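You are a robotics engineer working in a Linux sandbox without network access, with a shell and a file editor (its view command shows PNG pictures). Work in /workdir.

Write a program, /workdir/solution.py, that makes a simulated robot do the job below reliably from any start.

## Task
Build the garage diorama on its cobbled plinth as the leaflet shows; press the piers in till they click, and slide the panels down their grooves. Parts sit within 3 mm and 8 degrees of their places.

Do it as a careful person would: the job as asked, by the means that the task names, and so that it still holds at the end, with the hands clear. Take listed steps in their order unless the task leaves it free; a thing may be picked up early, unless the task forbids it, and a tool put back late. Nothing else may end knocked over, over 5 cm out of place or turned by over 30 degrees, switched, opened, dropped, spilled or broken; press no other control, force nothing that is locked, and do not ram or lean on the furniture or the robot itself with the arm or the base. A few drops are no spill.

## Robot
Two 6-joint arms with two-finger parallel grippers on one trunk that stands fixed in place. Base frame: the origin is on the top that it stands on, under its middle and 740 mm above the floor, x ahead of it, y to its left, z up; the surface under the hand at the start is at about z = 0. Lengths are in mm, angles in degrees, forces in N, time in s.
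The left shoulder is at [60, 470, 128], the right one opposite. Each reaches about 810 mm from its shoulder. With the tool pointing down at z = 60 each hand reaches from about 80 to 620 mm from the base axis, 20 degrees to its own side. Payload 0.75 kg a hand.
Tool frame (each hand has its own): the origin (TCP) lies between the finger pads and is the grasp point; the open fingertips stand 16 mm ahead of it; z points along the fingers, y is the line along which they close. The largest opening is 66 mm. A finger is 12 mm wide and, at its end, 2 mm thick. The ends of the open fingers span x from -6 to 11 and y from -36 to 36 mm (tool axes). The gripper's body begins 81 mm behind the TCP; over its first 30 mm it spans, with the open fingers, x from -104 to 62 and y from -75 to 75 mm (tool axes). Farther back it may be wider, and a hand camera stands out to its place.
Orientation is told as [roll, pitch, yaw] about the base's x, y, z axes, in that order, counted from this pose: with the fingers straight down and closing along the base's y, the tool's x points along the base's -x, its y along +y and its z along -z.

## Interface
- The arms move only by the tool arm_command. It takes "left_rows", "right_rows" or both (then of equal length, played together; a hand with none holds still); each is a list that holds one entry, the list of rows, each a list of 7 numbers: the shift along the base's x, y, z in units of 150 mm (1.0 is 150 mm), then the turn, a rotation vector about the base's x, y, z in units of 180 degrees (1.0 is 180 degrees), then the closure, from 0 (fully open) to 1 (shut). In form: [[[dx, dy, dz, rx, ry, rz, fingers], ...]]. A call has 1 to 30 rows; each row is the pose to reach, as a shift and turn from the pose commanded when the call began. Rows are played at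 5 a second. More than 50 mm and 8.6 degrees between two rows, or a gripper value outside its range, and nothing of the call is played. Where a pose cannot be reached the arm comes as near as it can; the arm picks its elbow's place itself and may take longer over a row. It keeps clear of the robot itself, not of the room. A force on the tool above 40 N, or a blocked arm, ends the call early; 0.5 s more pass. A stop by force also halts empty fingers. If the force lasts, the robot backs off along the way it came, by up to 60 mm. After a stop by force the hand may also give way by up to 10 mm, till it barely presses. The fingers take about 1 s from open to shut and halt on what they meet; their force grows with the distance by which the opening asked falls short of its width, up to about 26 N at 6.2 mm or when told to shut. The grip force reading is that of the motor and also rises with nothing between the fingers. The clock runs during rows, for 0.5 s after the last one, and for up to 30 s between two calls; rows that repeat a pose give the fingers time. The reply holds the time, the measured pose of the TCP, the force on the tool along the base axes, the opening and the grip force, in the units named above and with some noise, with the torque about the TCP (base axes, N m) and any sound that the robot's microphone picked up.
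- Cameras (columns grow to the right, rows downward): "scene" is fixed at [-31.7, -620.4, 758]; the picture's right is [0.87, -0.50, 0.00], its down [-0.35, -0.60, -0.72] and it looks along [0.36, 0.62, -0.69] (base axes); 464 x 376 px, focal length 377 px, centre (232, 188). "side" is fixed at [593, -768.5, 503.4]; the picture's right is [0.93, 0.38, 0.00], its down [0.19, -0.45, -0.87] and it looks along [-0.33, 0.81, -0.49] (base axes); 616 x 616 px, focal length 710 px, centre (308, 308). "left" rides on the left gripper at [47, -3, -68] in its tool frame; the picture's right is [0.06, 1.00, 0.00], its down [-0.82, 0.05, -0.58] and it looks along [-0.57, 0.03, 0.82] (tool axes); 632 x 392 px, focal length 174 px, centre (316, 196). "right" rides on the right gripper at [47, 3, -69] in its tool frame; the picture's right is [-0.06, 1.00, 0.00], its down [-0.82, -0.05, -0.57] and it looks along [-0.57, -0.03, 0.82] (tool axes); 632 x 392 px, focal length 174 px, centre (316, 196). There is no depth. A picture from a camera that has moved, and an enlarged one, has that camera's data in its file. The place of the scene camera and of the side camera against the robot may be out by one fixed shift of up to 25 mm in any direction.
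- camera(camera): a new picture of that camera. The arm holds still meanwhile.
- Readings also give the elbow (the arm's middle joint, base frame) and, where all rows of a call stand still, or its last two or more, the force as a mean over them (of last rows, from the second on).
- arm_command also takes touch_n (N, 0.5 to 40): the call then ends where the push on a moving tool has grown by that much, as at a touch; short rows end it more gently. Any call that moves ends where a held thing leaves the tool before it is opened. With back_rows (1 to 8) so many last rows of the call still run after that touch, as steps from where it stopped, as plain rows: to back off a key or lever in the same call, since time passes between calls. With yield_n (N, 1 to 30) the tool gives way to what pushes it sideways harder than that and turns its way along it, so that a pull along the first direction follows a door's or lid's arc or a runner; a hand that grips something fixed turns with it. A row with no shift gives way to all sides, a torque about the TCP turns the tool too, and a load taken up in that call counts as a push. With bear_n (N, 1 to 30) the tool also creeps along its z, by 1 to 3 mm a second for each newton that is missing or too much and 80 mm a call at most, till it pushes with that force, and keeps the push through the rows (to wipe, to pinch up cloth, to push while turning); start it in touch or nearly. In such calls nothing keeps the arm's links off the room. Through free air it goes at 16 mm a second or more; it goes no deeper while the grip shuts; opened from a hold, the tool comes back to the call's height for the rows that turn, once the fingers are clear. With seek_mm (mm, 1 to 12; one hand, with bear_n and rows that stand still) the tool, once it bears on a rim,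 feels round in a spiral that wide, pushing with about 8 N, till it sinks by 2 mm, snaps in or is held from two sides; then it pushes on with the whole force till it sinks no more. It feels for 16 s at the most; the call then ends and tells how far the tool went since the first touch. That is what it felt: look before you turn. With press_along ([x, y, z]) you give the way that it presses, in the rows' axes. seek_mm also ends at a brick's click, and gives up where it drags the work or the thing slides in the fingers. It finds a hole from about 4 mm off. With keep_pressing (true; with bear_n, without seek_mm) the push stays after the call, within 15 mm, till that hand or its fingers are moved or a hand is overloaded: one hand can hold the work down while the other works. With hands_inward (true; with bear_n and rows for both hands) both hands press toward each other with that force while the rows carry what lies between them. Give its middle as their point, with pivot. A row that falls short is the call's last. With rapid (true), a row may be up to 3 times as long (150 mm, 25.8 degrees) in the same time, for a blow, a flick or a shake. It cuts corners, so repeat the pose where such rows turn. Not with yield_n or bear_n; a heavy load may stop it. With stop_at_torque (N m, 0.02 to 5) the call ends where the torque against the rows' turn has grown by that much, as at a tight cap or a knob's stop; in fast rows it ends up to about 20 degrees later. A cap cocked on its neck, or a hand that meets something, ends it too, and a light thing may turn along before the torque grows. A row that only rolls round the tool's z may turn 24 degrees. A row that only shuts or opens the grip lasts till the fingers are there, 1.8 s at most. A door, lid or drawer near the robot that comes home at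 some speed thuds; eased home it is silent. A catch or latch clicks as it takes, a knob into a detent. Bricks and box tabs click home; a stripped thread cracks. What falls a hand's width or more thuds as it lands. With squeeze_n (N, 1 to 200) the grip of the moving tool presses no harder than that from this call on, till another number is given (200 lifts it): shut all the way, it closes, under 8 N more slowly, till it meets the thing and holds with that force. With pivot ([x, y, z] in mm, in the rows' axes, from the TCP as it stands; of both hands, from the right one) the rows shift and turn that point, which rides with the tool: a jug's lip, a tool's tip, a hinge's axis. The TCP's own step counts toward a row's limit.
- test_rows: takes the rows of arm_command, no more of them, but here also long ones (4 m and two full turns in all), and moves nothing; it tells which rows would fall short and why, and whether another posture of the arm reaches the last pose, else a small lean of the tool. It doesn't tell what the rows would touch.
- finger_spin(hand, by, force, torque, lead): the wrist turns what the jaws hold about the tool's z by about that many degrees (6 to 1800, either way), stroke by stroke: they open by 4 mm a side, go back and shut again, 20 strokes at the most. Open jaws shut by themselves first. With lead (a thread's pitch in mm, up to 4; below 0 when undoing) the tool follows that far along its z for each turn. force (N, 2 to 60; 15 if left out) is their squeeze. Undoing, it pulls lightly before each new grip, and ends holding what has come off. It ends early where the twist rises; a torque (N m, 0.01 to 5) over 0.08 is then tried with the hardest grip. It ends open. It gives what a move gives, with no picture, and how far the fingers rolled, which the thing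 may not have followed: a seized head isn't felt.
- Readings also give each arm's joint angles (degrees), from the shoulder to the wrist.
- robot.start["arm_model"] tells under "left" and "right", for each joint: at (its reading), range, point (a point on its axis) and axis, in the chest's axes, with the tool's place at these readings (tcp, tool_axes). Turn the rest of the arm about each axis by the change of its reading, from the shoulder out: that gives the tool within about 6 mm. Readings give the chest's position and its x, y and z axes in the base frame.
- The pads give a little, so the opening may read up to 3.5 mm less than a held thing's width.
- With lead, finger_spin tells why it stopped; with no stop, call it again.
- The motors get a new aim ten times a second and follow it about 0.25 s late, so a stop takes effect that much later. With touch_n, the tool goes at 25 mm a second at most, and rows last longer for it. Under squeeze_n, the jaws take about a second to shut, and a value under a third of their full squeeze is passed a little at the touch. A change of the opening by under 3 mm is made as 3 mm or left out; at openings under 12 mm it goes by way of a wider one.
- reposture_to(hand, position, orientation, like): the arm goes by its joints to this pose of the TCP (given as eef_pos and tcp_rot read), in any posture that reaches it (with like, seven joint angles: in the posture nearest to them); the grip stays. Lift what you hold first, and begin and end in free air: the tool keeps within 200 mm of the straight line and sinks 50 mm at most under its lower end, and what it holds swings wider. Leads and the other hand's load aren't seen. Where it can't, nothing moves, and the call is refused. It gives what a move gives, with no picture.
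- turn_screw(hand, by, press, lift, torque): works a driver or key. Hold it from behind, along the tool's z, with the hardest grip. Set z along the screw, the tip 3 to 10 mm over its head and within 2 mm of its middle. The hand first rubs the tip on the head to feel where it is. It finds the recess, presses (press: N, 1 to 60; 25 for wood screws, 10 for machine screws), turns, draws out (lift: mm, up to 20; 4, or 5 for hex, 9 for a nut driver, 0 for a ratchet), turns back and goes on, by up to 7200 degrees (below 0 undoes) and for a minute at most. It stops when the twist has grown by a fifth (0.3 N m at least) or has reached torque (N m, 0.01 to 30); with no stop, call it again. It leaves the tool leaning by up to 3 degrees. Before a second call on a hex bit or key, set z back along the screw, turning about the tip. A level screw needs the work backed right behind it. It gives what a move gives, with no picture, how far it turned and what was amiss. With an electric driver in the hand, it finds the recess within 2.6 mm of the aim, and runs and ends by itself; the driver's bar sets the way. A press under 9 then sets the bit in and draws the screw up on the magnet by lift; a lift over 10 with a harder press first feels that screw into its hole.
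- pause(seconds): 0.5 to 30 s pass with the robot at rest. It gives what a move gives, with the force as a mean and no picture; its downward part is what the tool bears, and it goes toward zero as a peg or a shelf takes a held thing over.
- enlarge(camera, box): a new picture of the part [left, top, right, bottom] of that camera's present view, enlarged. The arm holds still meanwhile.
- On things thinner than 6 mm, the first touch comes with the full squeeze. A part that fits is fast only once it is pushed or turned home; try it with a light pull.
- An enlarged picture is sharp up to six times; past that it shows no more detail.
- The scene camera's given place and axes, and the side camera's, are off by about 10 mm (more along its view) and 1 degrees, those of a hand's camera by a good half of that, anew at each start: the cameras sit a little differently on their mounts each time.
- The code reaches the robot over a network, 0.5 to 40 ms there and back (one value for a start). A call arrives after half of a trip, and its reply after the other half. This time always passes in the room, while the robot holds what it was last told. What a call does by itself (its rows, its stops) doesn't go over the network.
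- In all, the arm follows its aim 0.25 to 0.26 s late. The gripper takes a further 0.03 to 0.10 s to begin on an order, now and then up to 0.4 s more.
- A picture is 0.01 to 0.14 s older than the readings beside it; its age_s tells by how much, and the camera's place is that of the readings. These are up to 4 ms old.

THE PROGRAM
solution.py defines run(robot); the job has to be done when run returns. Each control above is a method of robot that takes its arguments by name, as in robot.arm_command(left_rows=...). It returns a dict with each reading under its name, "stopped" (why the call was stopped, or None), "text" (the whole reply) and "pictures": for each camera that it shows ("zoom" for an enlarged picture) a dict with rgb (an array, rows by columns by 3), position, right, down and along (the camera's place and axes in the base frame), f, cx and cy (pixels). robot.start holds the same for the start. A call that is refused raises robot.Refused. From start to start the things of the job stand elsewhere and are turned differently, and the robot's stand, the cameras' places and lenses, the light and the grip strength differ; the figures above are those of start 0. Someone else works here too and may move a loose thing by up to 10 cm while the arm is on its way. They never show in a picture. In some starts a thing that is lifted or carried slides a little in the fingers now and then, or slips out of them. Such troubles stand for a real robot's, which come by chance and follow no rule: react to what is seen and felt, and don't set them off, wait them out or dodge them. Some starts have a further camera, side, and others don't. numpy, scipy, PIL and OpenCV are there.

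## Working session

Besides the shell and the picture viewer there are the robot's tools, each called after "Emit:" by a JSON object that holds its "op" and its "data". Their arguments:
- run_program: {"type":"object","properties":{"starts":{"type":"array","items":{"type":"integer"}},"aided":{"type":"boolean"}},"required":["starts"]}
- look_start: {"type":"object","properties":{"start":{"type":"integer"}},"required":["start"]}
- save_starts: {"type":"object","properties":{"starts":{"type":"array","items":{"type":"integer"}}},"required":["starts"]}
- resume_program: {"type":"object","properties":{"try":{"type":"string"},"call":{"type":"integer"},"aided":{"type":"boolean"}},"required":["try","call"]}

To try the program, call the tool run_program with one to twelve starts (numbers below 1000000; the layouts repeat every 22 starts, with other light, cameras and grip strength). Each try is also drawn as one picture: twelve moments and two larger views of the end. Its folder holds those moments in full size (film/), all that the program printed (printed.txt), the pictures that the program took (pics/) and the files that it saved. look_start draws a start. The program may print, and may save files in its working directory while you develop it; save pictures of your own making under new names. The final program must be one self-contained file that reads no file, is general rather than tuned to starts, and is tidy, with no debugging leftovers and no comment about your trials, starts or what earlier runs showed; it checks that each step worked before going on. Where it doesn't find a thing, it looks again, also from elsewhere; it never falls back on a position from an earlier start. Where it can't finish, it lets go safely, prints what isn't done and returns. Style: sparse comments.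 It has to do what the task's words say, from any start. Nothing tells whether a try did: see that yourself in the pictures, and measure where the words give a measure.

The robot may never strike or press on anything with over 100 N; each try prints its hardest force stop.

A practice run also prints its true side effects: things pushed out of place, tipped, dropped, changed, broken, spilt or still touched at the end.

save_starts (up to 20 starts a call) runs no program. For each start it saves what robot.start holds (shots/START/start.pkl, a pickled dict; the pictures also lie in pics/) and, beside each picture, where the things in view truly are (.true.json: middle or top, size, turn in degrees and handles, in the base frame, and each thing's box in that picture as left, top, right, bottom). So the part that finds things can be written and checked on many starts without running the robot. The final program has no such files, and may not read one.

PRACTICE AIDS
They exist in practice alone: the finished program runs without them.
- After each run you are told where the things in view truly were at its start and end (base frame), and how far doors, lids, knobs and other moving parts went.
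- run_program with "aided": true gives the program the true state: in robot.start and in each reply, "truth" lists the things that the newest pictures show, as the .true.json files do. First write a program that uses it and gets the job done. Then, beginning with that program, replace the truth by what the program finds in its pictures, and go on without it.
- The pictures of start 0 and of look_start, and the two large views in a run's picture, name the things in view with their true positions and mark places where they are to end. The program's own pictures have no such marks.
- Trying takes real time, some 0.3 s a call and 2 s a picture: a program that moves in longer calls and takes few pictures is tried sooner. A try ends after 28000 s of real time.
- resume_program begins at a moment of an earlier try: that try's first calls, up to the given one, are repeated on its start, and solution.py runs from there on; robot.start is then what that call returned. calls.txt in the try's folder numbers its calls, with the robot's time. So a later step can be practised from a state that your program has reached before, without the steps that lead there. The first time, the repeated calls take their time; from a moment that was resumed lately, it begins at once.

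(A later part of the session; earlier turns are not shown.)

```bash
cd /workdir && cat build.sh && wc -l src/*.py dev/drop.py && cat dev/drop.py
```

```text
#!/bin/bash
# usage: build.sh [dev files...]
cd /workdir
cat src/m*.py "$@" > solution.py && python3 -c "import ast;ast.parse(open('solution.py').read())" && wc -l solution.py
   97 src/m0_base.py
  172 src/m1_kit.py
  220 src/m2_view.py
  117 src/m3_fit.py
  283 src/m4_arm.py
  172 src/m5_find.py
  227 src/m6_plan.py
  184 src/m7_bench.py
  343 src/m8_carry.py
   88 src/m9_job.py
   20 dev/drop.py
 1923 total


# ---- practice only: lose the part on purpose, at a share of the way to its goal ----
DROPS = {0: 0.0, 1: 0.5, 2: 1.0, 4: 0.5, 12: 0.0, 13: 0.4, 14: 0.4, 15: 0.0, 16: 0.0, 17: 0.3}
_install, _carry_to, _follow = install, Carry.carry_to, Arm.follow
def install(bench, place):
    TR['drop'] = DROPS.get(PLACES.index(place))
    try: _install(bench, place)
    except Trouble as e: print('SKIPPED', PLACES.index(place), e)
def carry_to(s, height):
    share, TR['drop'] = TR['drop'], None
    if share is None: return _carry_to(s, height)
    def follow(a, path, **k):
        Arm.follow = _follow
        if int(share * len(path)): a.follow(path[:int(share * len(path))])
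        a.grip(a.opening + 8); a.grip(0); note('   DROPPED at', a.tool()[:3, 3].round()); TR['label'] += 'D'
        raise Trouble('dropped on purpose')
    Arm.follow = follow
    _carry_to(s, height)
Carry.carry_to = carry_to
```

Emit:
{"op": "run_program", "data": {"starts": [134]}}

```text
start 134: the program ran to its end; ended at 2347 s after 1615 calls; force stops 0; side effects: none; picture: runs/031_start134/film.png
truly, at the start (base frame, mm): long window panel middle [475.0, 370.0, 39.0], turned -90.0 degrees; garage door panel middle [400.0, 370.0, 39.0], turned -90.0 degrees; short window panel middle [475.0, 243.0, 39.0], turned -90.0 degrees; short window panel middle [400.0, 243.0, 39.0], turned -90.0 degrees; low yard panel middle [315.0, 370.0, 23.0], turned -90.0 degrees; low yard panel middle [315.0, 250.0, 23.0], turned -90.0 degrees; slate roof middle [440.0, -290.0, 28.0], turned -90.0 degrees; brick chimney middle [444.0, -387.0, 22.0], turned -87.0 degrees; petrol dispenser middle [325.0, -275.0, 36.0], turned -90.0 degrees; street lantern post middle [325.0, -345.0, 58.0], turned -90.0 degrees; blue oil drum middle [210.0, -357.0, 18.0], turned 131.0 degrees; blue oil drum middle [283.0, -187.0, 18.0], turned -85.0 degrees; tall brick pier middle [243.0, 155.0, 43.0], turned -90.0 degrees; tall brick pier middle [243.0, 99.0, 43.0], turned -90.0 degrees; tall brick pier middle [243.0, 43.0, 43.0], turned -90.0 degrees; tall brick pier middle [243.0, -13.0, 43.0], turned -90.0 degrees
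truly, at the end (base frame, mm): long window panel middle [466.0, 70.0, 63.0], turned 90.0 degrees; garage door panel middle [386.0, 71.0, 63.0], turned 90.0 degrees; short window panel middle [426.0, 125.0, 63.0], turned 0.0 degrees; short window panel middle [426.0, 15.0, 63.0], turned 0.0 degrees; low yard panel middle [426.0, -65.0, 47.0], turned 0.0 degrees; low yard panel middle [465.0, -25.0, 47.0], turned 90.0 degrees; slate roof middle [426.0, 70.0, 114.0], turned -90.0 degrees; brick chimney middle [426.0, 28.0, 140.0], turned 0.0 degrees; petrol dispenser middle [341.0, 28.0, 52.0], turned 90.0 degrees; street lantern post middle [339.0, 137.0, 74.0], turned 24.0 degrees; blue oil drum middle [345.0, -97.0, 34.0], turned 48.0 degrees; blue oil drum middle [423.0, -25.0, 34.0], turned 133.0 degrees; tall brick pier middle [466.0, 125.0, 59.0], turned 90.0 degrees; tall brick pier middle [516.0, 103.0, 13.0], turned -21.0 degrees; tall brick pier middle [466.0, 15.0, 59.0], turned 179.0 degrees; tall brick pier middle [386.0, 15.0, 59.0], turned -90.0 degrees
Starting the step again, as dropped on purpose.
Starting the step again, as dropped on purpose.
Starting the step again, as the tall pier does not go into its seat.
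missing ['tall pier']
Starting the step again, as dropped on purpose.
missing ['tall pier']
missing ['tall pier']
SKIPPED 3 no tall pier is to be seen
Starting the step again, as dropped on purpose.
missing ['tall pier']
Starting the step again, as dropped on purpose.
missing ['tall pier']
Starting the step again, as dropped on purpose.
missing ['tall pier']
Starting the step again, as dropped on purpose.
missing ['tall pier']
Starting the step again, as dropped on purpose.
missing ['tall pier']
Starting the step again, as dropped on purpose.
missing ['tall pier']
Starting the step again, as dropped on purpose.
missing ['tall pier']
Starting the step again, as the lantern does not go into its seat.
missing ['tall pier']
Starting the step again, as the lantern has moved.
missing ['tall pier']
Not done: lantern.
S 0:DGSi 1:DGS~....................GSi 2:DG~.iSi 3:S 4:DGSi 5:i 6:i 7:i 8:i 9:i 10:.*ii 11:.*i 12:DGSi 13:DGSi 14:DGS.*i 15:DGS.*.i 16:DGSi 17:DGS........~.~.~.~..~.~.~.~.~..~.~GS.*GS~i | calls 1615 t 2347.3 real 3103
```

```bash
cd /workdir && cat src/m0_base.py src/m1_kit.py
```

```text
"""Builds the garage diorama with two arms. Lengths are in mm, angles in radians.

All places are measured in the frame of the cutting mat: the origin lies on the table under
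its middle and x runs along its short side, away from the robot.
"""
import contextlib
import functools
import itertools
import math

import cv2
import numpy as np
from scipy import ndimage
from scipy.optimize import least_squares
from scipy.spatial import ConvexHull
from scipy.spatial.transform import Rotation

DEG = math.pi / 180
X, Y, Z = np.eye(3)
BOTH_WAYS = np.array([X, Y, Z, -X, -Y, -Z])


class Trouble(Exception):
    """A step did not work."""


def norm(v):
    return np.linalg.norm(v, axis=-1)


def unit(v):
    v = np.asarray(v, float)
    return v / np.maximum(norm(v), 1e-12)[..., None]


def rot(vector):
    return cv2.Rodrigues(np.asarray(vector, float))[0]


def rotvec(R):
    return Rotation.from_matrix(R).as_rotvec()


def rot_y(a):
    c, s = math.cos(a), math.sin(a)
    return np.array([[c, 0, s], [0, 1, 0], [-s, 0, c]])


def rot_z(a):
    c, s = math.cos(a), math.sin(a)
    return np.array([[c, -s, 0], [s, c, 0], [0, 0, 1]])


def pose(t=(0, 0, 0), R=None):
    T = np.eye(4)
    T[:3, 3] = t
    if R is not None:
        T[:3, :3] = R
    return T


def inv(T):
    return pose(-T[:3, 3] @ T[:3, :3], T[:3, :3].T)


def apply(T, points):
    return np.asarray(points, float) @ T[:3, :3].T + T[:3, 3]


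def shifted(T, by):
    return pose(T[:3, 3] + by, T[:3, :3])


def nudged(T, twist, about=None):
    """T shifted by twist[:3] and turned by twist[3:] about a point (its origin if left out)."""
    about = T[:3, 3] if about is None else about
    R = rot(twist[3:])
    return pose(about + R @ (T[:3, 3] - about) + twist[:3], R @ T[:3, :3])


def gap(A, B):
    """The twist that takes B to A."""
    return np.r_[A[:3, 3] - B[:3, 3], rotvec(A[:3, :3] @ B[:3, :3].T)]


def squared_up(M):
    u, _, vt = np.linalg.svd(np.asarray(M, float))
    return u @ vt


def heading(T):
    return math.atan2(T[1, 0], T[0, 0])


def pointing(yaw, tilt=0.0, roll=0.0):
    """Tool axes: down, camera behind the fingers as seen along yaw, wrist leant back by tilt."""
    return rot_z(yaw) @ rot(X * roll) @ rot_y(math.pi - tilt)


BRICK, BLUE, GREEN, BLACK, PALE, SLATE, HOLE, ANY, HAND_PAINT = range(9)


def box(wide, long, low, high, paint, x=0.0, y=0.0):
    return np.array(list(itertools.product((x - wide / 2, x + wide / 2), (y - long / 2, y + long / 2),
                                           (low, high)))), paint


def turned(profile, paint, x=0.0, y=0.0):
    """A round solid from (diameter, height) pairs."""
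    angles = np.arange(12) * math.pi / 6
    return np.array([[x + d / 2 * math.cos(a), y + d / 2 * math.sin(a), z] for d, z in profile for a in angles]), paint


def gable(wide, long, low, eaves, ridge, paint, y=0.0):
    return np.r_[box(wide, long, low, eaves, paint, 0, y)[0], [[0, y - long / 2, ridge], [0, y + long / 2, ridge]]], paint


class Shape:
    """A union of painted convex solids."""

    def __init__(self, solids):
        self.solids = solids
        self.paints = np.array([paint for _, paint in solids])
        self.corners = np.concatenate([corners for corners, _ in solids])
        self.middle = (self.corners.min(0) + self.corners.max(0)) / 2
        self.radius = norm(self.corners - self.middle).max()
        planes, marks = [], []
        for corners, _ in solids:
            hull = ConvexHull(corners)
            planes.append(np.unique(hull.equations.round(5) + 0.0, axis=0))
            for i, k in itertools.product(range(len(hull.simplices)), range(3)):
                j = hull.neighbors[i, k]
                if j > i and hull.equations[i, :3] @ hull.equations[j, :3] < 0.9999:
                    a, b = corners[np.delete(hull.simplices[i], k)]
                    count = int(1.3 * norm(b - a) ** 0.6) + 1
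                    marks += [[a + (b - a) * (n + 0.5) / count, unit(b - a), *hull.equations[[i, j], :3]]
                              for n in range(count)]
        self.planes = np.concatenate(planes)
        self.owner = np.repeat(np.arange(len(solids)), [len(p) for p in planes])
        self.first = np.searchsorted(self.owner, np.arange(len(solids)))
        self.marks = np.array(marks)

    def outside(self, points):
        """About how far points lie outside each solid."""
        return np.maximum.reduceat(points @ self.planes[:, :3].T + self.planes[:, 3], self.first, -1)

    def cast(self, T, origin, rays):
        """Distance, paint and normal of what unit rays meet first when the shape stands at T."""
        origin, rays = apply(inv(T), origin), rays @ T[:3, :3]
        reach, paint, normal = np.full(len(rays), np.inf), np.full(len(rays), ANY), np.zeros((len(rays), 3))
        near = np.flatnonzero(norm(np.cross(rays, self.middle - origin)) < self.radius)
        if len(near):
            slope = rays[near] @ self.planes[:, :3].T + 1e-12
            t = -(self.planes[:, :3] @ origin + self.planes[:, 3]) / slope
            entries = np.where(slope < 0, t, -np.inf)
            enter = np.maximum.reduceat(entries, self.first, 1)
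            enter[(enter < 0) | (enter > np.minimum.reduceat(np.where(slope > 0, t, np.inf), self.first, 1))] = np.inf
            solid = enter.argmin(1)
            face = np.where(self.owner == solid[:, None], entries, -np.inf).argmax(1)
            reach[near], normal[near] = enter.min(1), self.planes[face, :3] @ T[:3, :3].T
            paint[near] = np.where(reach[near] < np.inf, self.paints[solid], ANY)
        return reach, paint, normal

    def filled(self, step, margin=0.0):
        """A lattice of points over the shape's bounding box."""
        low, high = self.corners.min(0) - margin, self.corners.max(0) + margin
        counts = np.ceil((high - low) / step).astype(int)
        return low + (np.indices(counts).reshape(3, -1).T + 0.5) * (high - low) / counts


class Kind(Shape):
    """A sort of part: its origin lies under its middle as it stands."""

    def __init__(self, name, solids, turns, holds, play, lying=False, clicks=False):
        super().__init__(solids)
        self.name, self.turns, self.holds, self.play, self.clicks = name, turns, holds, play, clicks
        self.rests = [np.eye(3)] + [rot_y(math.pi / 2)] * lying
        self.height = self.corners[:, 2].max()
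        self.slenderness = self.height / np.ptp(solids[0][0][:, 0])


def pier(name, height):
    solids = [box(16, 16, 0, 8, PALE), box(16, 16, 8, height - 4, BRICK), box(16, 16, height - 4, height, PALE)]
    holds = [(X, 16, (height - 9) * Z, 0, 130), (X, 16, height / 2 * Z, 50, 130)]
    return Kind(name, solids, 4, holds, (1.2, 1.2, 8), True, True)


def panel(name, long, high, trim, windows=()):
    for y in windows:
        trim = trim + [box(4.1, 22, 28, 54, ANY, 0, y), box(5.6, 26, 25, 28, PALE, 0, y), box(5.6, 26, 54, 57, PALE, 0, y)]
    body = np.r_[box(3.5, long - 2, 0, 1, BRICK)[0], box(4, long, 1.2, high, BRICK)[0]], BRICK
    return Kind(name, [body] + trim, 2, [(X, 4, (high - 8) * Z, 0, 60)], (0.55, 0.9, long / 2))


# A hold is a closing direction, the width there, its place and the least and greatest lean of the hand.
TALL_PIER, SHORT_PIER = pier("tall pier", 76), pier("short pier", 48)
DOOR = panel("door panel", 100, 68, [box(4.1, 60, 0, 52, GREEN), box(5, 68, 52, 61, PALE)])
LONG_WINDOW = panel("long window panel", 100, 68, [], (-22, 22))
SHORT_WINDOW = panel("short window panel", 70, 68, [], (0,))
YARD_WALL = panel("yard panel", 70, 36, [box(5.4, 60, 34, 36.6, PALE)])
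ROOF = Kind("roof", [box(102, 132, 0, 6, ANY), gable(112, 138, 6, 6.5, 31, SLATE),
                     box(16, 42, 27, 41, PALE, 0, 12), gable(22, 46, 41, 42, 46, SLATE, 12),
                     box(20, 20, 25, 38, BRICK, 0, -42), box(13.6, 13.6, 37, 38.05, HOLE, 0, -42)],
            1, [(s * X, 22, (0, 12, 41), 0, 60) for s in (1, -1)], (0.8, 0.8, 60))
CHIMNEY = Kind("chimney", [box(13, 13, 0, 24, BRICK), box(15, 15, 24, 26.5, PALE), turned([(6.5, 26.5), (6.5, 34)], BRICK)],
               4, [(X, 13, 18 * Z, 0, 130)], (1.2, 1.2, 7), True)
DRUM = Kind("drum", [turned([(15, 0), (16.7, 1), (16.7, 25), (15, 26)], BLUE)], 24, [(X, 16.4, 18.5 * Z, 0, 130)], (1.2, 1.2, 0), True)
PUMP = Kind("pump", [box(13, 18, 0, 49, BRICK), box(13.6, 12, 33, 44, PALE), turned([(11, 49), (11, 58), (4.5, 62)], PALE)],
            2, [(Y, 18, 39 * Z, 0, 130), (X, 13, 39 * Z, 0, 130)], (1.2, 1.2, 9), True)
LANTERN = Kind("lantern", [turned([(13, 0), (13, 25), (4.2, 29)], BLACK), turned([(4.2, 29), (4.2, 87)], BLACK),
                           turned([(7, 87), (10, 99)], PALE), turned([(15, 99), (15, 100), (1, 106)], BLACK)],
               24, [(X, 13, 20 * Z, 35, 130), (X, 4.2, 52 * Z, 30, 130)], (1.2, 1.2, 0), True)

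PLINTH_TOP = 29.0
SOCKET = 8.0
PIER_SPOTS = [(65, 0), (65, 110), (-15, 0), (-15, 110), (65, -80), (-15, -80)]
DRUM_SPOTS, PUMP_SPOT, LANTERN_SPOT = [(22, -40), (-55, -112)], (-60, 12), (-62, 122)
PLINTH = Shape([box(180, 290, 5, 21, ANY), box(174, 284, 21, PLINTH_TOP, PALE), box(13.6, 18.6, 21, 29.05, HOLE, *PUMP_SPOT)]
               + [box(16.6, 16.6, 21, 29.05, HOLE, *spot) for spot in PIER_SPOTS]
               + [turned([(17.7, 21), (17.7, 29.05)], HOLE, *spot) for spot in DRUM_SPOTS]
               + [turned([(14.2, 21), (14.2, 29.05)], HOLE, *LANTERN_SPOT)])


class Place:
    """Where a part belongs on the plinth; entries are the heights over it at which the part enters its seats."""

    def __init__(self, kind, x, y, z, *entries, yaw=0):
        self.kind, self.entries = kind, entries
        self.T = pose([x, y, z], rot_z(yaw * DEG))


# In the leaflet's order.
PLACES = ([Place(kind, *spot, PLINTH_TOP - SOCKET, SOCKET) for kind, spot in zip([TALL_PIER] * 4 + [SHORT_PIER] * 2, PIER_SPOTS)]
          + [Place(LONG_WINDOW, 65, 55, PLINTH_TOP, 68), Place(DOOR, -15, 55, PLINTH_TOP, 68),
             Place(SHORT_WINDOW, 25, 0, PLINTH_TOP, 68, yaw=90), Place(SHORT_WINDOW, 25, 110, PLINTH_TOP, 68, yaw=90),
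             Place(YARD_WALL, 65, -40, PLINTH_TOP, 68, 40), Place(YARD_WALL, 25, -80, PLINTH_TOP, 40, yaw=90),
             Place(ROOF, 25, 55, 91, 6), Place(CHIMNEY, 25, 13, 121, 8)]
          + [Place(kind, *spot, PLINTH_TOP - SOCKET, SOCKET)
             for kind, spot in zip([DRUM, DRUM, PUMP, LANTERN], [*DRUM_SPOTS, PUMP_SPOT, LANTERN_SPOT])])


def finger(opening, side):
    sections = [(16, -3, 7.5, 2), (-10, -12, 16.5, 10), (-30, -20, 24, 20), (-45, -26, 30, 26), (-70, -20, 20, 27)]
    return np.array([[(x - 2) * (1 - y / 60) + 2, side * (opening / 2 + y), z] for z, back, front, thick in sections
                     for x in (back, front) for y in (0, thick)]), HAND_PAINT


@functools.lru_cache(None)
def hand_shape(opening):
    """Fingers, rail, camera, housing and wrist, in the tool's frame."""
    return Shape([finger(opening, 1), finger(opening, -1), box(40, 152, -102, -72, HAND_PAINT),
                  box(24, 44, -95, -72, HAND_PAINT, 53), box(85, 54, -140, -88, HAND_PAINT, -82.5),
                  box(80, 70, -200, -102, HAND_PAINT)])


class Thing:
    """A shape at a pose."""

    def __init__(self, shape, T):
        self.shape, self.T = shape, T
        self.fit = self.evidence = 0.0

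    @property
    def lying(self):
        return self.T[2, 2] < 0.5

    @property
    def middle(self):
        return apply(self.T, self.shape.middle)
```

```bash
cd /workdir && cat src/m8_carry.py src/m9_job.py
```

```text
LIFTING_JOINT = np.eye(6)[1]
PINCH, TIPS = pose([PAD_MIDDLE, 0, 9]), np.array([PAD_MIDDLE, 0, FINGERTIP])
# How far off a part may sit in the fingers, in mm and degrees along the tool's axes.
GRASPED = [0.9, 0.4, 0.7, 0.3, 0.8, 0.7]


class Rethink(Trouble):
    """A part has been seen to need another plan."""


def around(kind, T, margin):
    return (apply(T, kind.corners) + margin * BOTH_WAYS[:, None]).reshape(-1, 3)


def level_edges(view):
    """How much a picture's texture runs along its rows, which changes little with the light."""
    step = 0.007 * view.f
    down, right = ((g ** 2).sum(2) for g in np.gradient(np.log(view.blurred(step) + 8) * step, axis=(0, 1)))
    share = down / (down + right + 0.001)
    return share - cv2.blur(share, (1, int(10 * step) | 1))


class Imprint:
    """The look of a part in the fingers, by which later views tell how it has slid or turned there."""

    def __init__(self, view, part):
        eye, rays = view.T[:3, 3], unit(view.rays(view.lattice(4)) @ view.T[:3, :3].T)
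        reach, paint, _ = first_hits([part, view.hand], eye, rays)
        own = np.random.default_rng(0).permutation(np.flatnonzero((reach < np.inf) & (paint != HAND_PAINT)))[:1500]
        if len(own) < 10:
            raise Trouble("the %s is out of sight" % part.shape.name)
        self.points = eye + rays[own] * reach[own, None]
        self.look = self.sample(view, level_edges(view), np.zeros((1, 3)))[0]

    @staticmethod
    def motion(slip):
        return nudged(np.eye(4), np.array([slip[0], 0, slip[1], 0, slip[2] * DEG, 0]), PINCH[:3, 3])

    def sample(self, view, image, slips):
        uv = view.project([apply(self.motion(slip), self.points) for slip in slips])
        values = cv2.remap(image, uv.astype(np.float32), None, cv2.INTER_LINEAR)
        return unit(values - values.mean(1, keepdims=True))

    def compare(self, view, down):
        """The part's likeliest slip between the pads, if any, and how well its look then agrees."""
        image, chance = level_edges(view), np.random.default_rng(0)
        slips = np.r_[np.outer(np.arange(-8, 12, 0.4), [down[0], down[2], 0]), chance.normal(size=(500, 3)) * [2, 3, 6]]
        for scale in (0.8, 0.4, 0.2, 0.1):
            match = self.sample(view, image, slips) @ self.look
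            worth = match - 0.04 * norm(slips / [3, 4, 4])
            best = slips[np.argsort(-worth)[:6]]
            slips = np.r_[best, best.repeat(25, 0) + scale * chance.normal(size=(150, 3)) * [1, 1, 2]]
        still = self.sample(view, image, np.zeros((1, 3)))[0] @ self.look
        return (self.motion(best[0]), match[worth.argmax()]) if worth.max() > still + 0.12 else (None, still)


class Carry:
    """A part's way from where it rests to its goal, in the fingers of one arm."""

    def __init__(self, bench, part, move):
        self.bench, self.part, self.move = bench, part, move
        self.arm, self.kind, self.goal, self.final = move.arm, part.shape, move.target, move.final
        self.others = bench.things(part)
        self.hold = self.expected = self.imprint = None
        self.views, self.unlatched = [], bench.unlatched()

    def perform(self, entries):
        self.take()
        if self.final:
            self.bring(entries[0] + 14)
            if not self.sight_seat():
                self.bench.find_plinth_again()
                self.goal = self.bench.plinth.T @ self.move.seat
                self.bring(entries[0] + 14)
                self.sight_seat()
            self.insert(entries)
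        else:
            self.bring(14)
            self.stand()
        self.let_go()
        self.confirm()

    @property
    def axes(self):
        """Level axes that are turned like the goal."""
        return rot_z(math.atan2(-self.goal[0, 1], self.goal[1, 1]))

    def offset(self):
        """Where the held part is, seen from its goal."""
        return (gap(self.arm.tool() @ self.hold, self.goal).reshape(2, 3) @ self.axes).ravel()

    def height(self):
        return self.offset()[2]

    def tool_for(self, height, miss=(0, 0, 0)):
        return nudged(self.goal, np.r_[self.axes @ [miss[0], miss[1], height], 0, 0, miss[2]]) @ inv(self.hold)

    def headroom(self, tool):
        return grasps_of(self.kind).headroom(self.part.T, tool)

    def approach(self):
        """Goes over the part and makes sure of its place; gives the tool's pose for the grasp."""
        arm, part, move = self.arm, self.part, self.move
        self.bench.use(arm)
        arm.closure = 1 - move.opening / FULL_OPENING
        tool = part.T @ move.turn @ move.grasp
        travel(arm, arm.solve(shifted(tool, self.headroom(tool) * Z)), self.bench.terrain(wary=move.wary))
        if abs(arm.opening - move.opening) > 3:
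            arm.grip(move.opening)
        views = [arm.look_at(around(self.kind, part.T, 3))]
        turns = [0, 180] if part.lying and self.kind is not DRUM else [0]
        spread = np.array(resting_spread(part, self.bench.plinth, 1.2, 70 / self.kind.radius))
        seen = best_turn(part, turns, views, spread, self.others, 1.1)
        if seen.fit < 0.8 * part.fit:
            rival = best_turn(part, turns, views, spread * [4, 4, 1, 4, 4, 3], self.others, 1.1)
            seen = rival if rival.fit > 1.15 * seen.fit else seen
        if seen.fit < 0.65 * min(part.fit, 0.45):
            raise Trouble("the %s has moved" % self.kind.name)
        turned_round, part.T = seen.T[:3, 2] @ part.T[:3, 2] < 0, seen.T
        if turned_round:
            raise Rethink("the %s lies the other way round" % self.kind.name)
        return part.T @ move.turn @ move.grasp

    def take(self):
        arm, tool = self.arm, self.approach()
        arm.line(tool, step=10)
        arm.settle(tool, within=FINE * [2.4, 1.8, 1, 2, 2, 3], axes=tool[:3, :3], tries=8, free=False)
        arm.grip(0)
        if abs(arm.opening + 1 - self.move.width) > 2:
            raise Trouble("the fingers miss the %s" % self.kind.name)
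        # Closing centres and squares the part between the pads, and leaves the rest of the error.
        error = gap(inv(tool) @ arm.tool(), np.eye(4)) * [1, 0, 1, 0, 1, 0]
        self.expected = inv(self.move.grasp @ nudged(np.eye(4), error))
        self.note_hold(self.expected)
        self.imprint = Imprint(self.look_in_hand(), Thing(self.kind, self.hold))
        self.lift_out()
        self.measure()

    def lift_out(self):
        """Raises the part clear of what it stands in."""
        points = around(self.kind, self.arm.tool() @ self.hold, 1)
        rim = self.bench.terrain(self.part, False).levels[0][map_index(points)].max()
        self.arm.lift(max(rim + 8 - points[:, 2].min(), 24))

    def note_hold(self, hold):
        self.hold = hold
        self.arm.load = np.zeros((0, 3)) if hold is None else apply(hold, np.r_[self.kind.corners, self.kind.marks[::3, 0]])

    def check_hold(self):
        if self.arm.opening < max(self.move.width - 3.4, 1.5):
            self.note_hold(None)
            raise Trouble("the %s has slipped out" % self.kind.name)

    def look_in_hand(self):
        """A view of the held part, placed in the tool's frame."""
        view = self.arm.look_at(around(self.kind, self.arm.tool() @ self.hold, 8))
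        view.T, view.hand.T = self.arm.mount, np.eye(4)
        return view

    def measure(self, free=True):
        """Finds how the part sits in the fingers; gives how far it has shifted there."""
        self.check_hold()
        before, view = self.hold, self.look_in_hand()
        slip, match = self.imprint.compare(view, -self.arm.tool()[2, :3])
        seen = Thing(self.kind, before if slip is None else slip @ before)
        if slip is not None:
            self.views, self.expected = [], slip @ self.expected
        if free:
            self.views.append(view)
            seen = fit(Thing(self.kind, self.expected), self.views[-3:], GRASPED, (), PINCH)
            if max(seen.fit, match) < 0.15:
                raise Trouble("the %s has turned in the fingers" % self.kind.name)
        if free or slip is not None:
            self.imprint = Imprint(view, seen)
            self.note_hold(seen.T)
        return norm(apply(self.hold, self.kind.corners) - apply(before, self.kind.corners)).max()

    def carry_to(self, height):
        self.bench.use(self.arm)
        travel(self.arm, self.arm.solve(self.tool_for(height)), self.bench.terrain(self.part, self.move.wary))

    def bring(self, height):
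        """Carries the part to a height over its goal."""
        for _ in range(3):
            self.carry_to(height)
            if self.measure() < 5:
                break

    def follow_seat(self, views, T):
        """Corrects the goal by views of the plinth, with the part at T; tells whether they show it."""
        seen = self.bench.track(views, self.goal[:3, 3], [Thing(self.kind, T), *self.others])
        self.goal = (self.bench.plinth.T if seen is None else seen) @ self.move.seat
        return seen is not None

    def sight_seat(self):
        """Looks at what the part is to stand on, from where the arm now is."""
        held = Thing(self.kind, self.arm.tool() @ self.hold)
        views = [self.arm.look(), self.arm.look_at(around(self.kind, self.goal, 25))]
        found = self.follow_seat(views, held.T)
        if self.kind is CHIMNEY:
            roof = next(part for part in self.bench.built if part.shape is ROOF)
            others = [held, *(thing for thing in self.others if thing is not roof)]
            seen = fit(Thing(ROOF, roof.T), views, [1, 1, 0.6, 0.2, 0.2, 0.6], others, self.goal)
            self.goal = seen.T @ inv(roof.T) @ self.bench.plinth.T @ self.move.seat
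            return found or seen.fit > 0.25
        return found or self.kind is ROOF

    def touch_down(self, spot, entry):
        """Lowers the part by one joint alone, which keeps its line; tells whether it sank past the entry."""
        arm, tip = self.arm, self.hold[:3, 3]
        across, along, half = self.kind.play
        within = np.r_[0.55 * across, 0.5 * along, 1.2, 0.6 * DEG, 0.6 * DEG, min(0.5 * across / (half + 0.1), 3 * DEG)]
        q = arm.solve(self.tool_for(entry, spot))
        down = LIFTING_JOINT / -arm.jacobian(apply(arm.tool(), tip))[2, 1]
        arm.settle(arm.tool(q - 3.2 * down), tip, within, self.axes)
        arm.send([arm.aim_for(down * (self.height() - entry + 2.5))])
        stalls = 0
        for _ in range(5):
            self.check_hold()
            before = self.height() - entry
            if before < -2.8 or stalls > (across > 1):
                break
            if not arm.send([arm.aim + down * k for k in (1, 2, 3)]):
                return False
            stalls += before - (self.height() - entry) < 0.8 and before < 2
        if self.height() - entry < -2.5:
            self.measure(free=False)
        return self.height() - entry < -2.5

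    def insert(self, entries):
        """Tries the likeliest spots for each seat, one after another, till the part goes home."""
        across, along, half = self.kind.play

        def fits(miss):
            return (np.abs(miss[..., 0]) + half * np.abs(miss[..., 2]) < across) & (np.abs(miss[..., 1]) < along)

        spots = np.random.default_rng(0).standard_t(4, size=(700, 3)) * [0.55, 0.55, 0.3 * DEG]
        spots[0] = 0
        near, odds = fits(0.8 * (spots[:, None] - spots)), np.ones(len(spots))
        for entry in entries:
            self.arm.line(self.tool_for(entry + 5), step=5)
            jams = 0
            for attempt in itertools.count(1):
                sank = self.touch_down(spots[(near @ odds).argmax() if attempt > 1 else 0], entry)
                miss = self.offset()[[0, 1, 5]]
                if sank and (entry > entries[-1] or self.slide(0.3 * miss, entry)):
                    break
                odds[fits(0.9 * (spots - miss))] *= 0.25
                jams += sank
                self.arm.lift(entry + 6 - self.height())
                self.measure()
                if attempt == 20 or jams == 4:
                    raise Trouble("the %s does not go into its seat" % self.kind.name)
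                if attempt % 5 == 0 and self.final:
                    self.sight_seat()

    def slide(self, miss, entry):
        """Slides the entered part down and presses it home; a pier must click."""
        arm, height, clicks = self.arm, np.inf, self.kind.clicks and self.final

        def home():
            return self.bench.unlatched() < self.unlatched if clicks else self.height() < 1.3

        while 1.5 < self.height() < height - 1.5:
            height = self.height()
            if height > 9:
                q = arm.solve(self.tool_for(max(height - 36, -1), miss))
                arm.send([q + arm.lead(q, np.clip((q - arm.q) / (0.3 * DEG), -1, 1))], touch_n=30)
            else:
                arm.line(self.tool_for(-1.5, miss), step=4)
            self.check_hold()
        for push in range(2, 31 if clicks else 15, 4):
            if home() or (push > 12 and self.height() > 4):
                break
            if self.height() < -4:
                raise Trouble("the %s gives way in the fingers" % self.kind.name)
            arm.send([arm.aim_for(arm.solve(self.tool_for(self.height() - 1, miss)) - arm.q, push)])
            self.check_hold()
        return home() or (self.height() < min(entry - 3.5, 5) and not clicks)

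    def stand(self):
        """Stands the part on a level place."""
        self.arm.line(self.tool_for(5), step=5)
        self.touch_down(np.zeros(3), 0)

    def let_go(self):
        """Opens the fingers and lifts them clear."""
        arm = self.arm
        if self.hold is not None:
            self.part.T = arm.tool() @ self.hold
        arm.send([arm.aim_for(np.zeros(6))])
        opening = max(self.move.opening, min(arm.opening + 12, FULL_OPENING))
        arm.grip(opening)
        if arm.opening < opening - 4:
            # Fingers that press outward on something would drag it up.
            arm.grip(arm.opening - 1)
        self.note_hold(None)
        arm.lift(self.headroom(arm.tool()))

    def give_back(self):
        """After a mishap, returns what is still in the fingers to where it came from."""
        if self.hold is not None:
            self.goal, self.final = self.part.T, False
            try:
                self.check_hold()
                self.lift_out()
                self.carry_to(24)
                self.measure()
                self.insert([10])
            except Trouble:
                if self.hold is not None:
                    with contextlib.suppress(Trouble):
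                        self.arm.line(self.tool_for(0), step=5, touch_n=12)
        with contextlib.suppress(Trouble):
            self.let_go()

    def confirm(self):
        """Checks that the released part stands at its goal, from elsewhere too if in doubt."""
        def seated(thing):
            error = gap(thing.T, self.goal)
            return thing.fit > 0.15 and abs(error[2]) < 2.5 and norm(error[3:5]) < 6 * DEG

        def located(views):
            tries = [fit(Thing(self.kind, shifted(self.goal, up * Z)), views, [1.5, 1.5, 1, 1.5, 1.5, 2], self.others)
                     for up in (0, 4, 8)]
            return max(tries, key=lambda thing: thing.fit * (1 + 0.2 * seated(thing)))

        points = around(self.kind, self.goal, 8)
        views = [self.arm.look_at(points)]
        if self.final:
            self.follow_seat([self.arm.look(), *views], self.goal)
        seen = located(views)
        if not seated(seen):
            seen = located(self.bench.look_over(points, [], 3, True))
        if seen.fit < 0.15:
            raise Trouble("the %s is not where it was put" % self.kind.name)
        if not seated(seen):
            self.part.T = seen.T
            raise Rethink("the %s does not stand right" % self.kind.name)
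        level = (seen.T - self.goal)[:3, 3] * [1, 1, 0]
        self.part.T = self.bench.plinth.T @ self.move.seat if self.final else shifted(self.goal, level)


def press(bench, spot, done, most):
    """Pushes down on a spot with shut fingers, harder and harder till it is done."""
    turns = [pointing(yaw * DEG, lean * DEG) for yaw in range(0, 360, 30) for lean in range(0, 50, 10)]
    tools = np.array([pose(spot + 6 * Z - R @ TIPS, R) for R in turns])
    terrain = bench.terrain(wary=False)
    cost = terrain.hand_cost(tools, 0) + 6 * (1 + tools[:, 2, 2])
    costs = np.array([cost + arm.strain(tools) + 0.7 * (arm is not bench.busy) for arm in bench.arms])
    if costs.min() == np.inf:
        return
    side, index = np.unravel_index(costs.argmin(), costs.shape)
    arm, tool = bench.arms[side], tools[index]
    bench.use(arm)
    travel(arm, arm.raised(arm.solve(tool), 25), terrain)
    arm.grip(0)
    arm.line(tool, step=8)
    arm.settle(tool, TIPS, FINE * 2.5)
    for push in range(0, most + 1, 4):
        arm.send([arm.aim_for(arm.solve(shifted(tool, -7 * Z)) - arm.q, push)])
        if done():
            break
    arm.lift(30)


def latch_piers(bench, near):
    """Presses the piers home again that have popped out of their click, the nearest first."""
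    piers = sorted((part for part in bench.built if part.shape.clicks), key=lambda part: norm(part.middle - near))
    roofs = [part for part in bench.built if part.shape is ROOF]
    for most, pier in itertools.product((12, 28), piers):
        before, spot = bench.unlatched(), apply(pier.T, pier.shape.height * Z)
        if roofs and pier.shape is TALL_PIER:
            spot = apply(roofs[0].T, [0, math.copysign(61, apply(inv(roofs[0].T), spot)[1]), 31])
        if before > 0:
            with contextlib.suppress(Trouble):
                press(bench, spot, lambda: bench.unlatched() < before, most)


def choose(bench, place, avoid):
    """A part for a place and its next move."""
    if not any(part.shape is place.kind for part in bench.loose):
        bench.search(FIELD, [], 3)
    goal = bench.plinth.T @ place.T
    parts = sorted((part for part in bench.loose if part.shape is place.kind), key=lambda part: norm(part.middle - goal[:3, 3]))
    for wary, part in itertools.product((True, False), parts):
        terrain = bench.terrain(part, wary)
        move = plan(bench.arms, part, goal, place.entries[0], terrain, lambda: bench.stations(part, terrain), avoid)
        if move:
            move.wary, move.seat = wary, inv(bench.plinth.T) @ move.target
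            return Carry(bench, part, move)
    raise Trouble("no %s is within reach" % place.kind.name if parts else "no %s is to be seen" % place.kind.name)


def install(bench, place):
    """Brings a part to a place, starting afresh after a mishap."""
    avoid = []
    for _ in range(10):
        carry = choose(bench, place, avoid)
        try:
            carry.perform(place.entries)
        except Rethink:
            continue
        except (Trouble, carry.arm.robot.Refused) as trouble:
            print("Starting the step again, as %s." % trouble)
            avoid.append(carry.move.key)
            carry.give_back()
            bench.find_again(carry.part, carry.arm)
            continue
        if carry.final:
            bench.loose.remove(carry.part)
            bench.built.append(carry.part)
            latch_piers(bench, carry.part.middle)
            return
    raise Trouble("the %s does not stay in hand or in place" % place.kind.name)


def run(robot):
    bench = Bench(robot)
    try:
        bench.survey()
        for place in PLACES:
            install(bench, place)
    except (Trouble, robot.Refused) as trouble:
        print("Stopped, as %s." % trouble)
    with contextlib.suppress(Trouble, robot.Refused):
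        bench.use(None)
    undone = [place.kind.name for place in PLACES[len(bench.built):]] + ["a pier's click"] * bench.unlatched()
    print("Not done: %s." % ", ".join(undone) if undone else "The diorama is built.")
```

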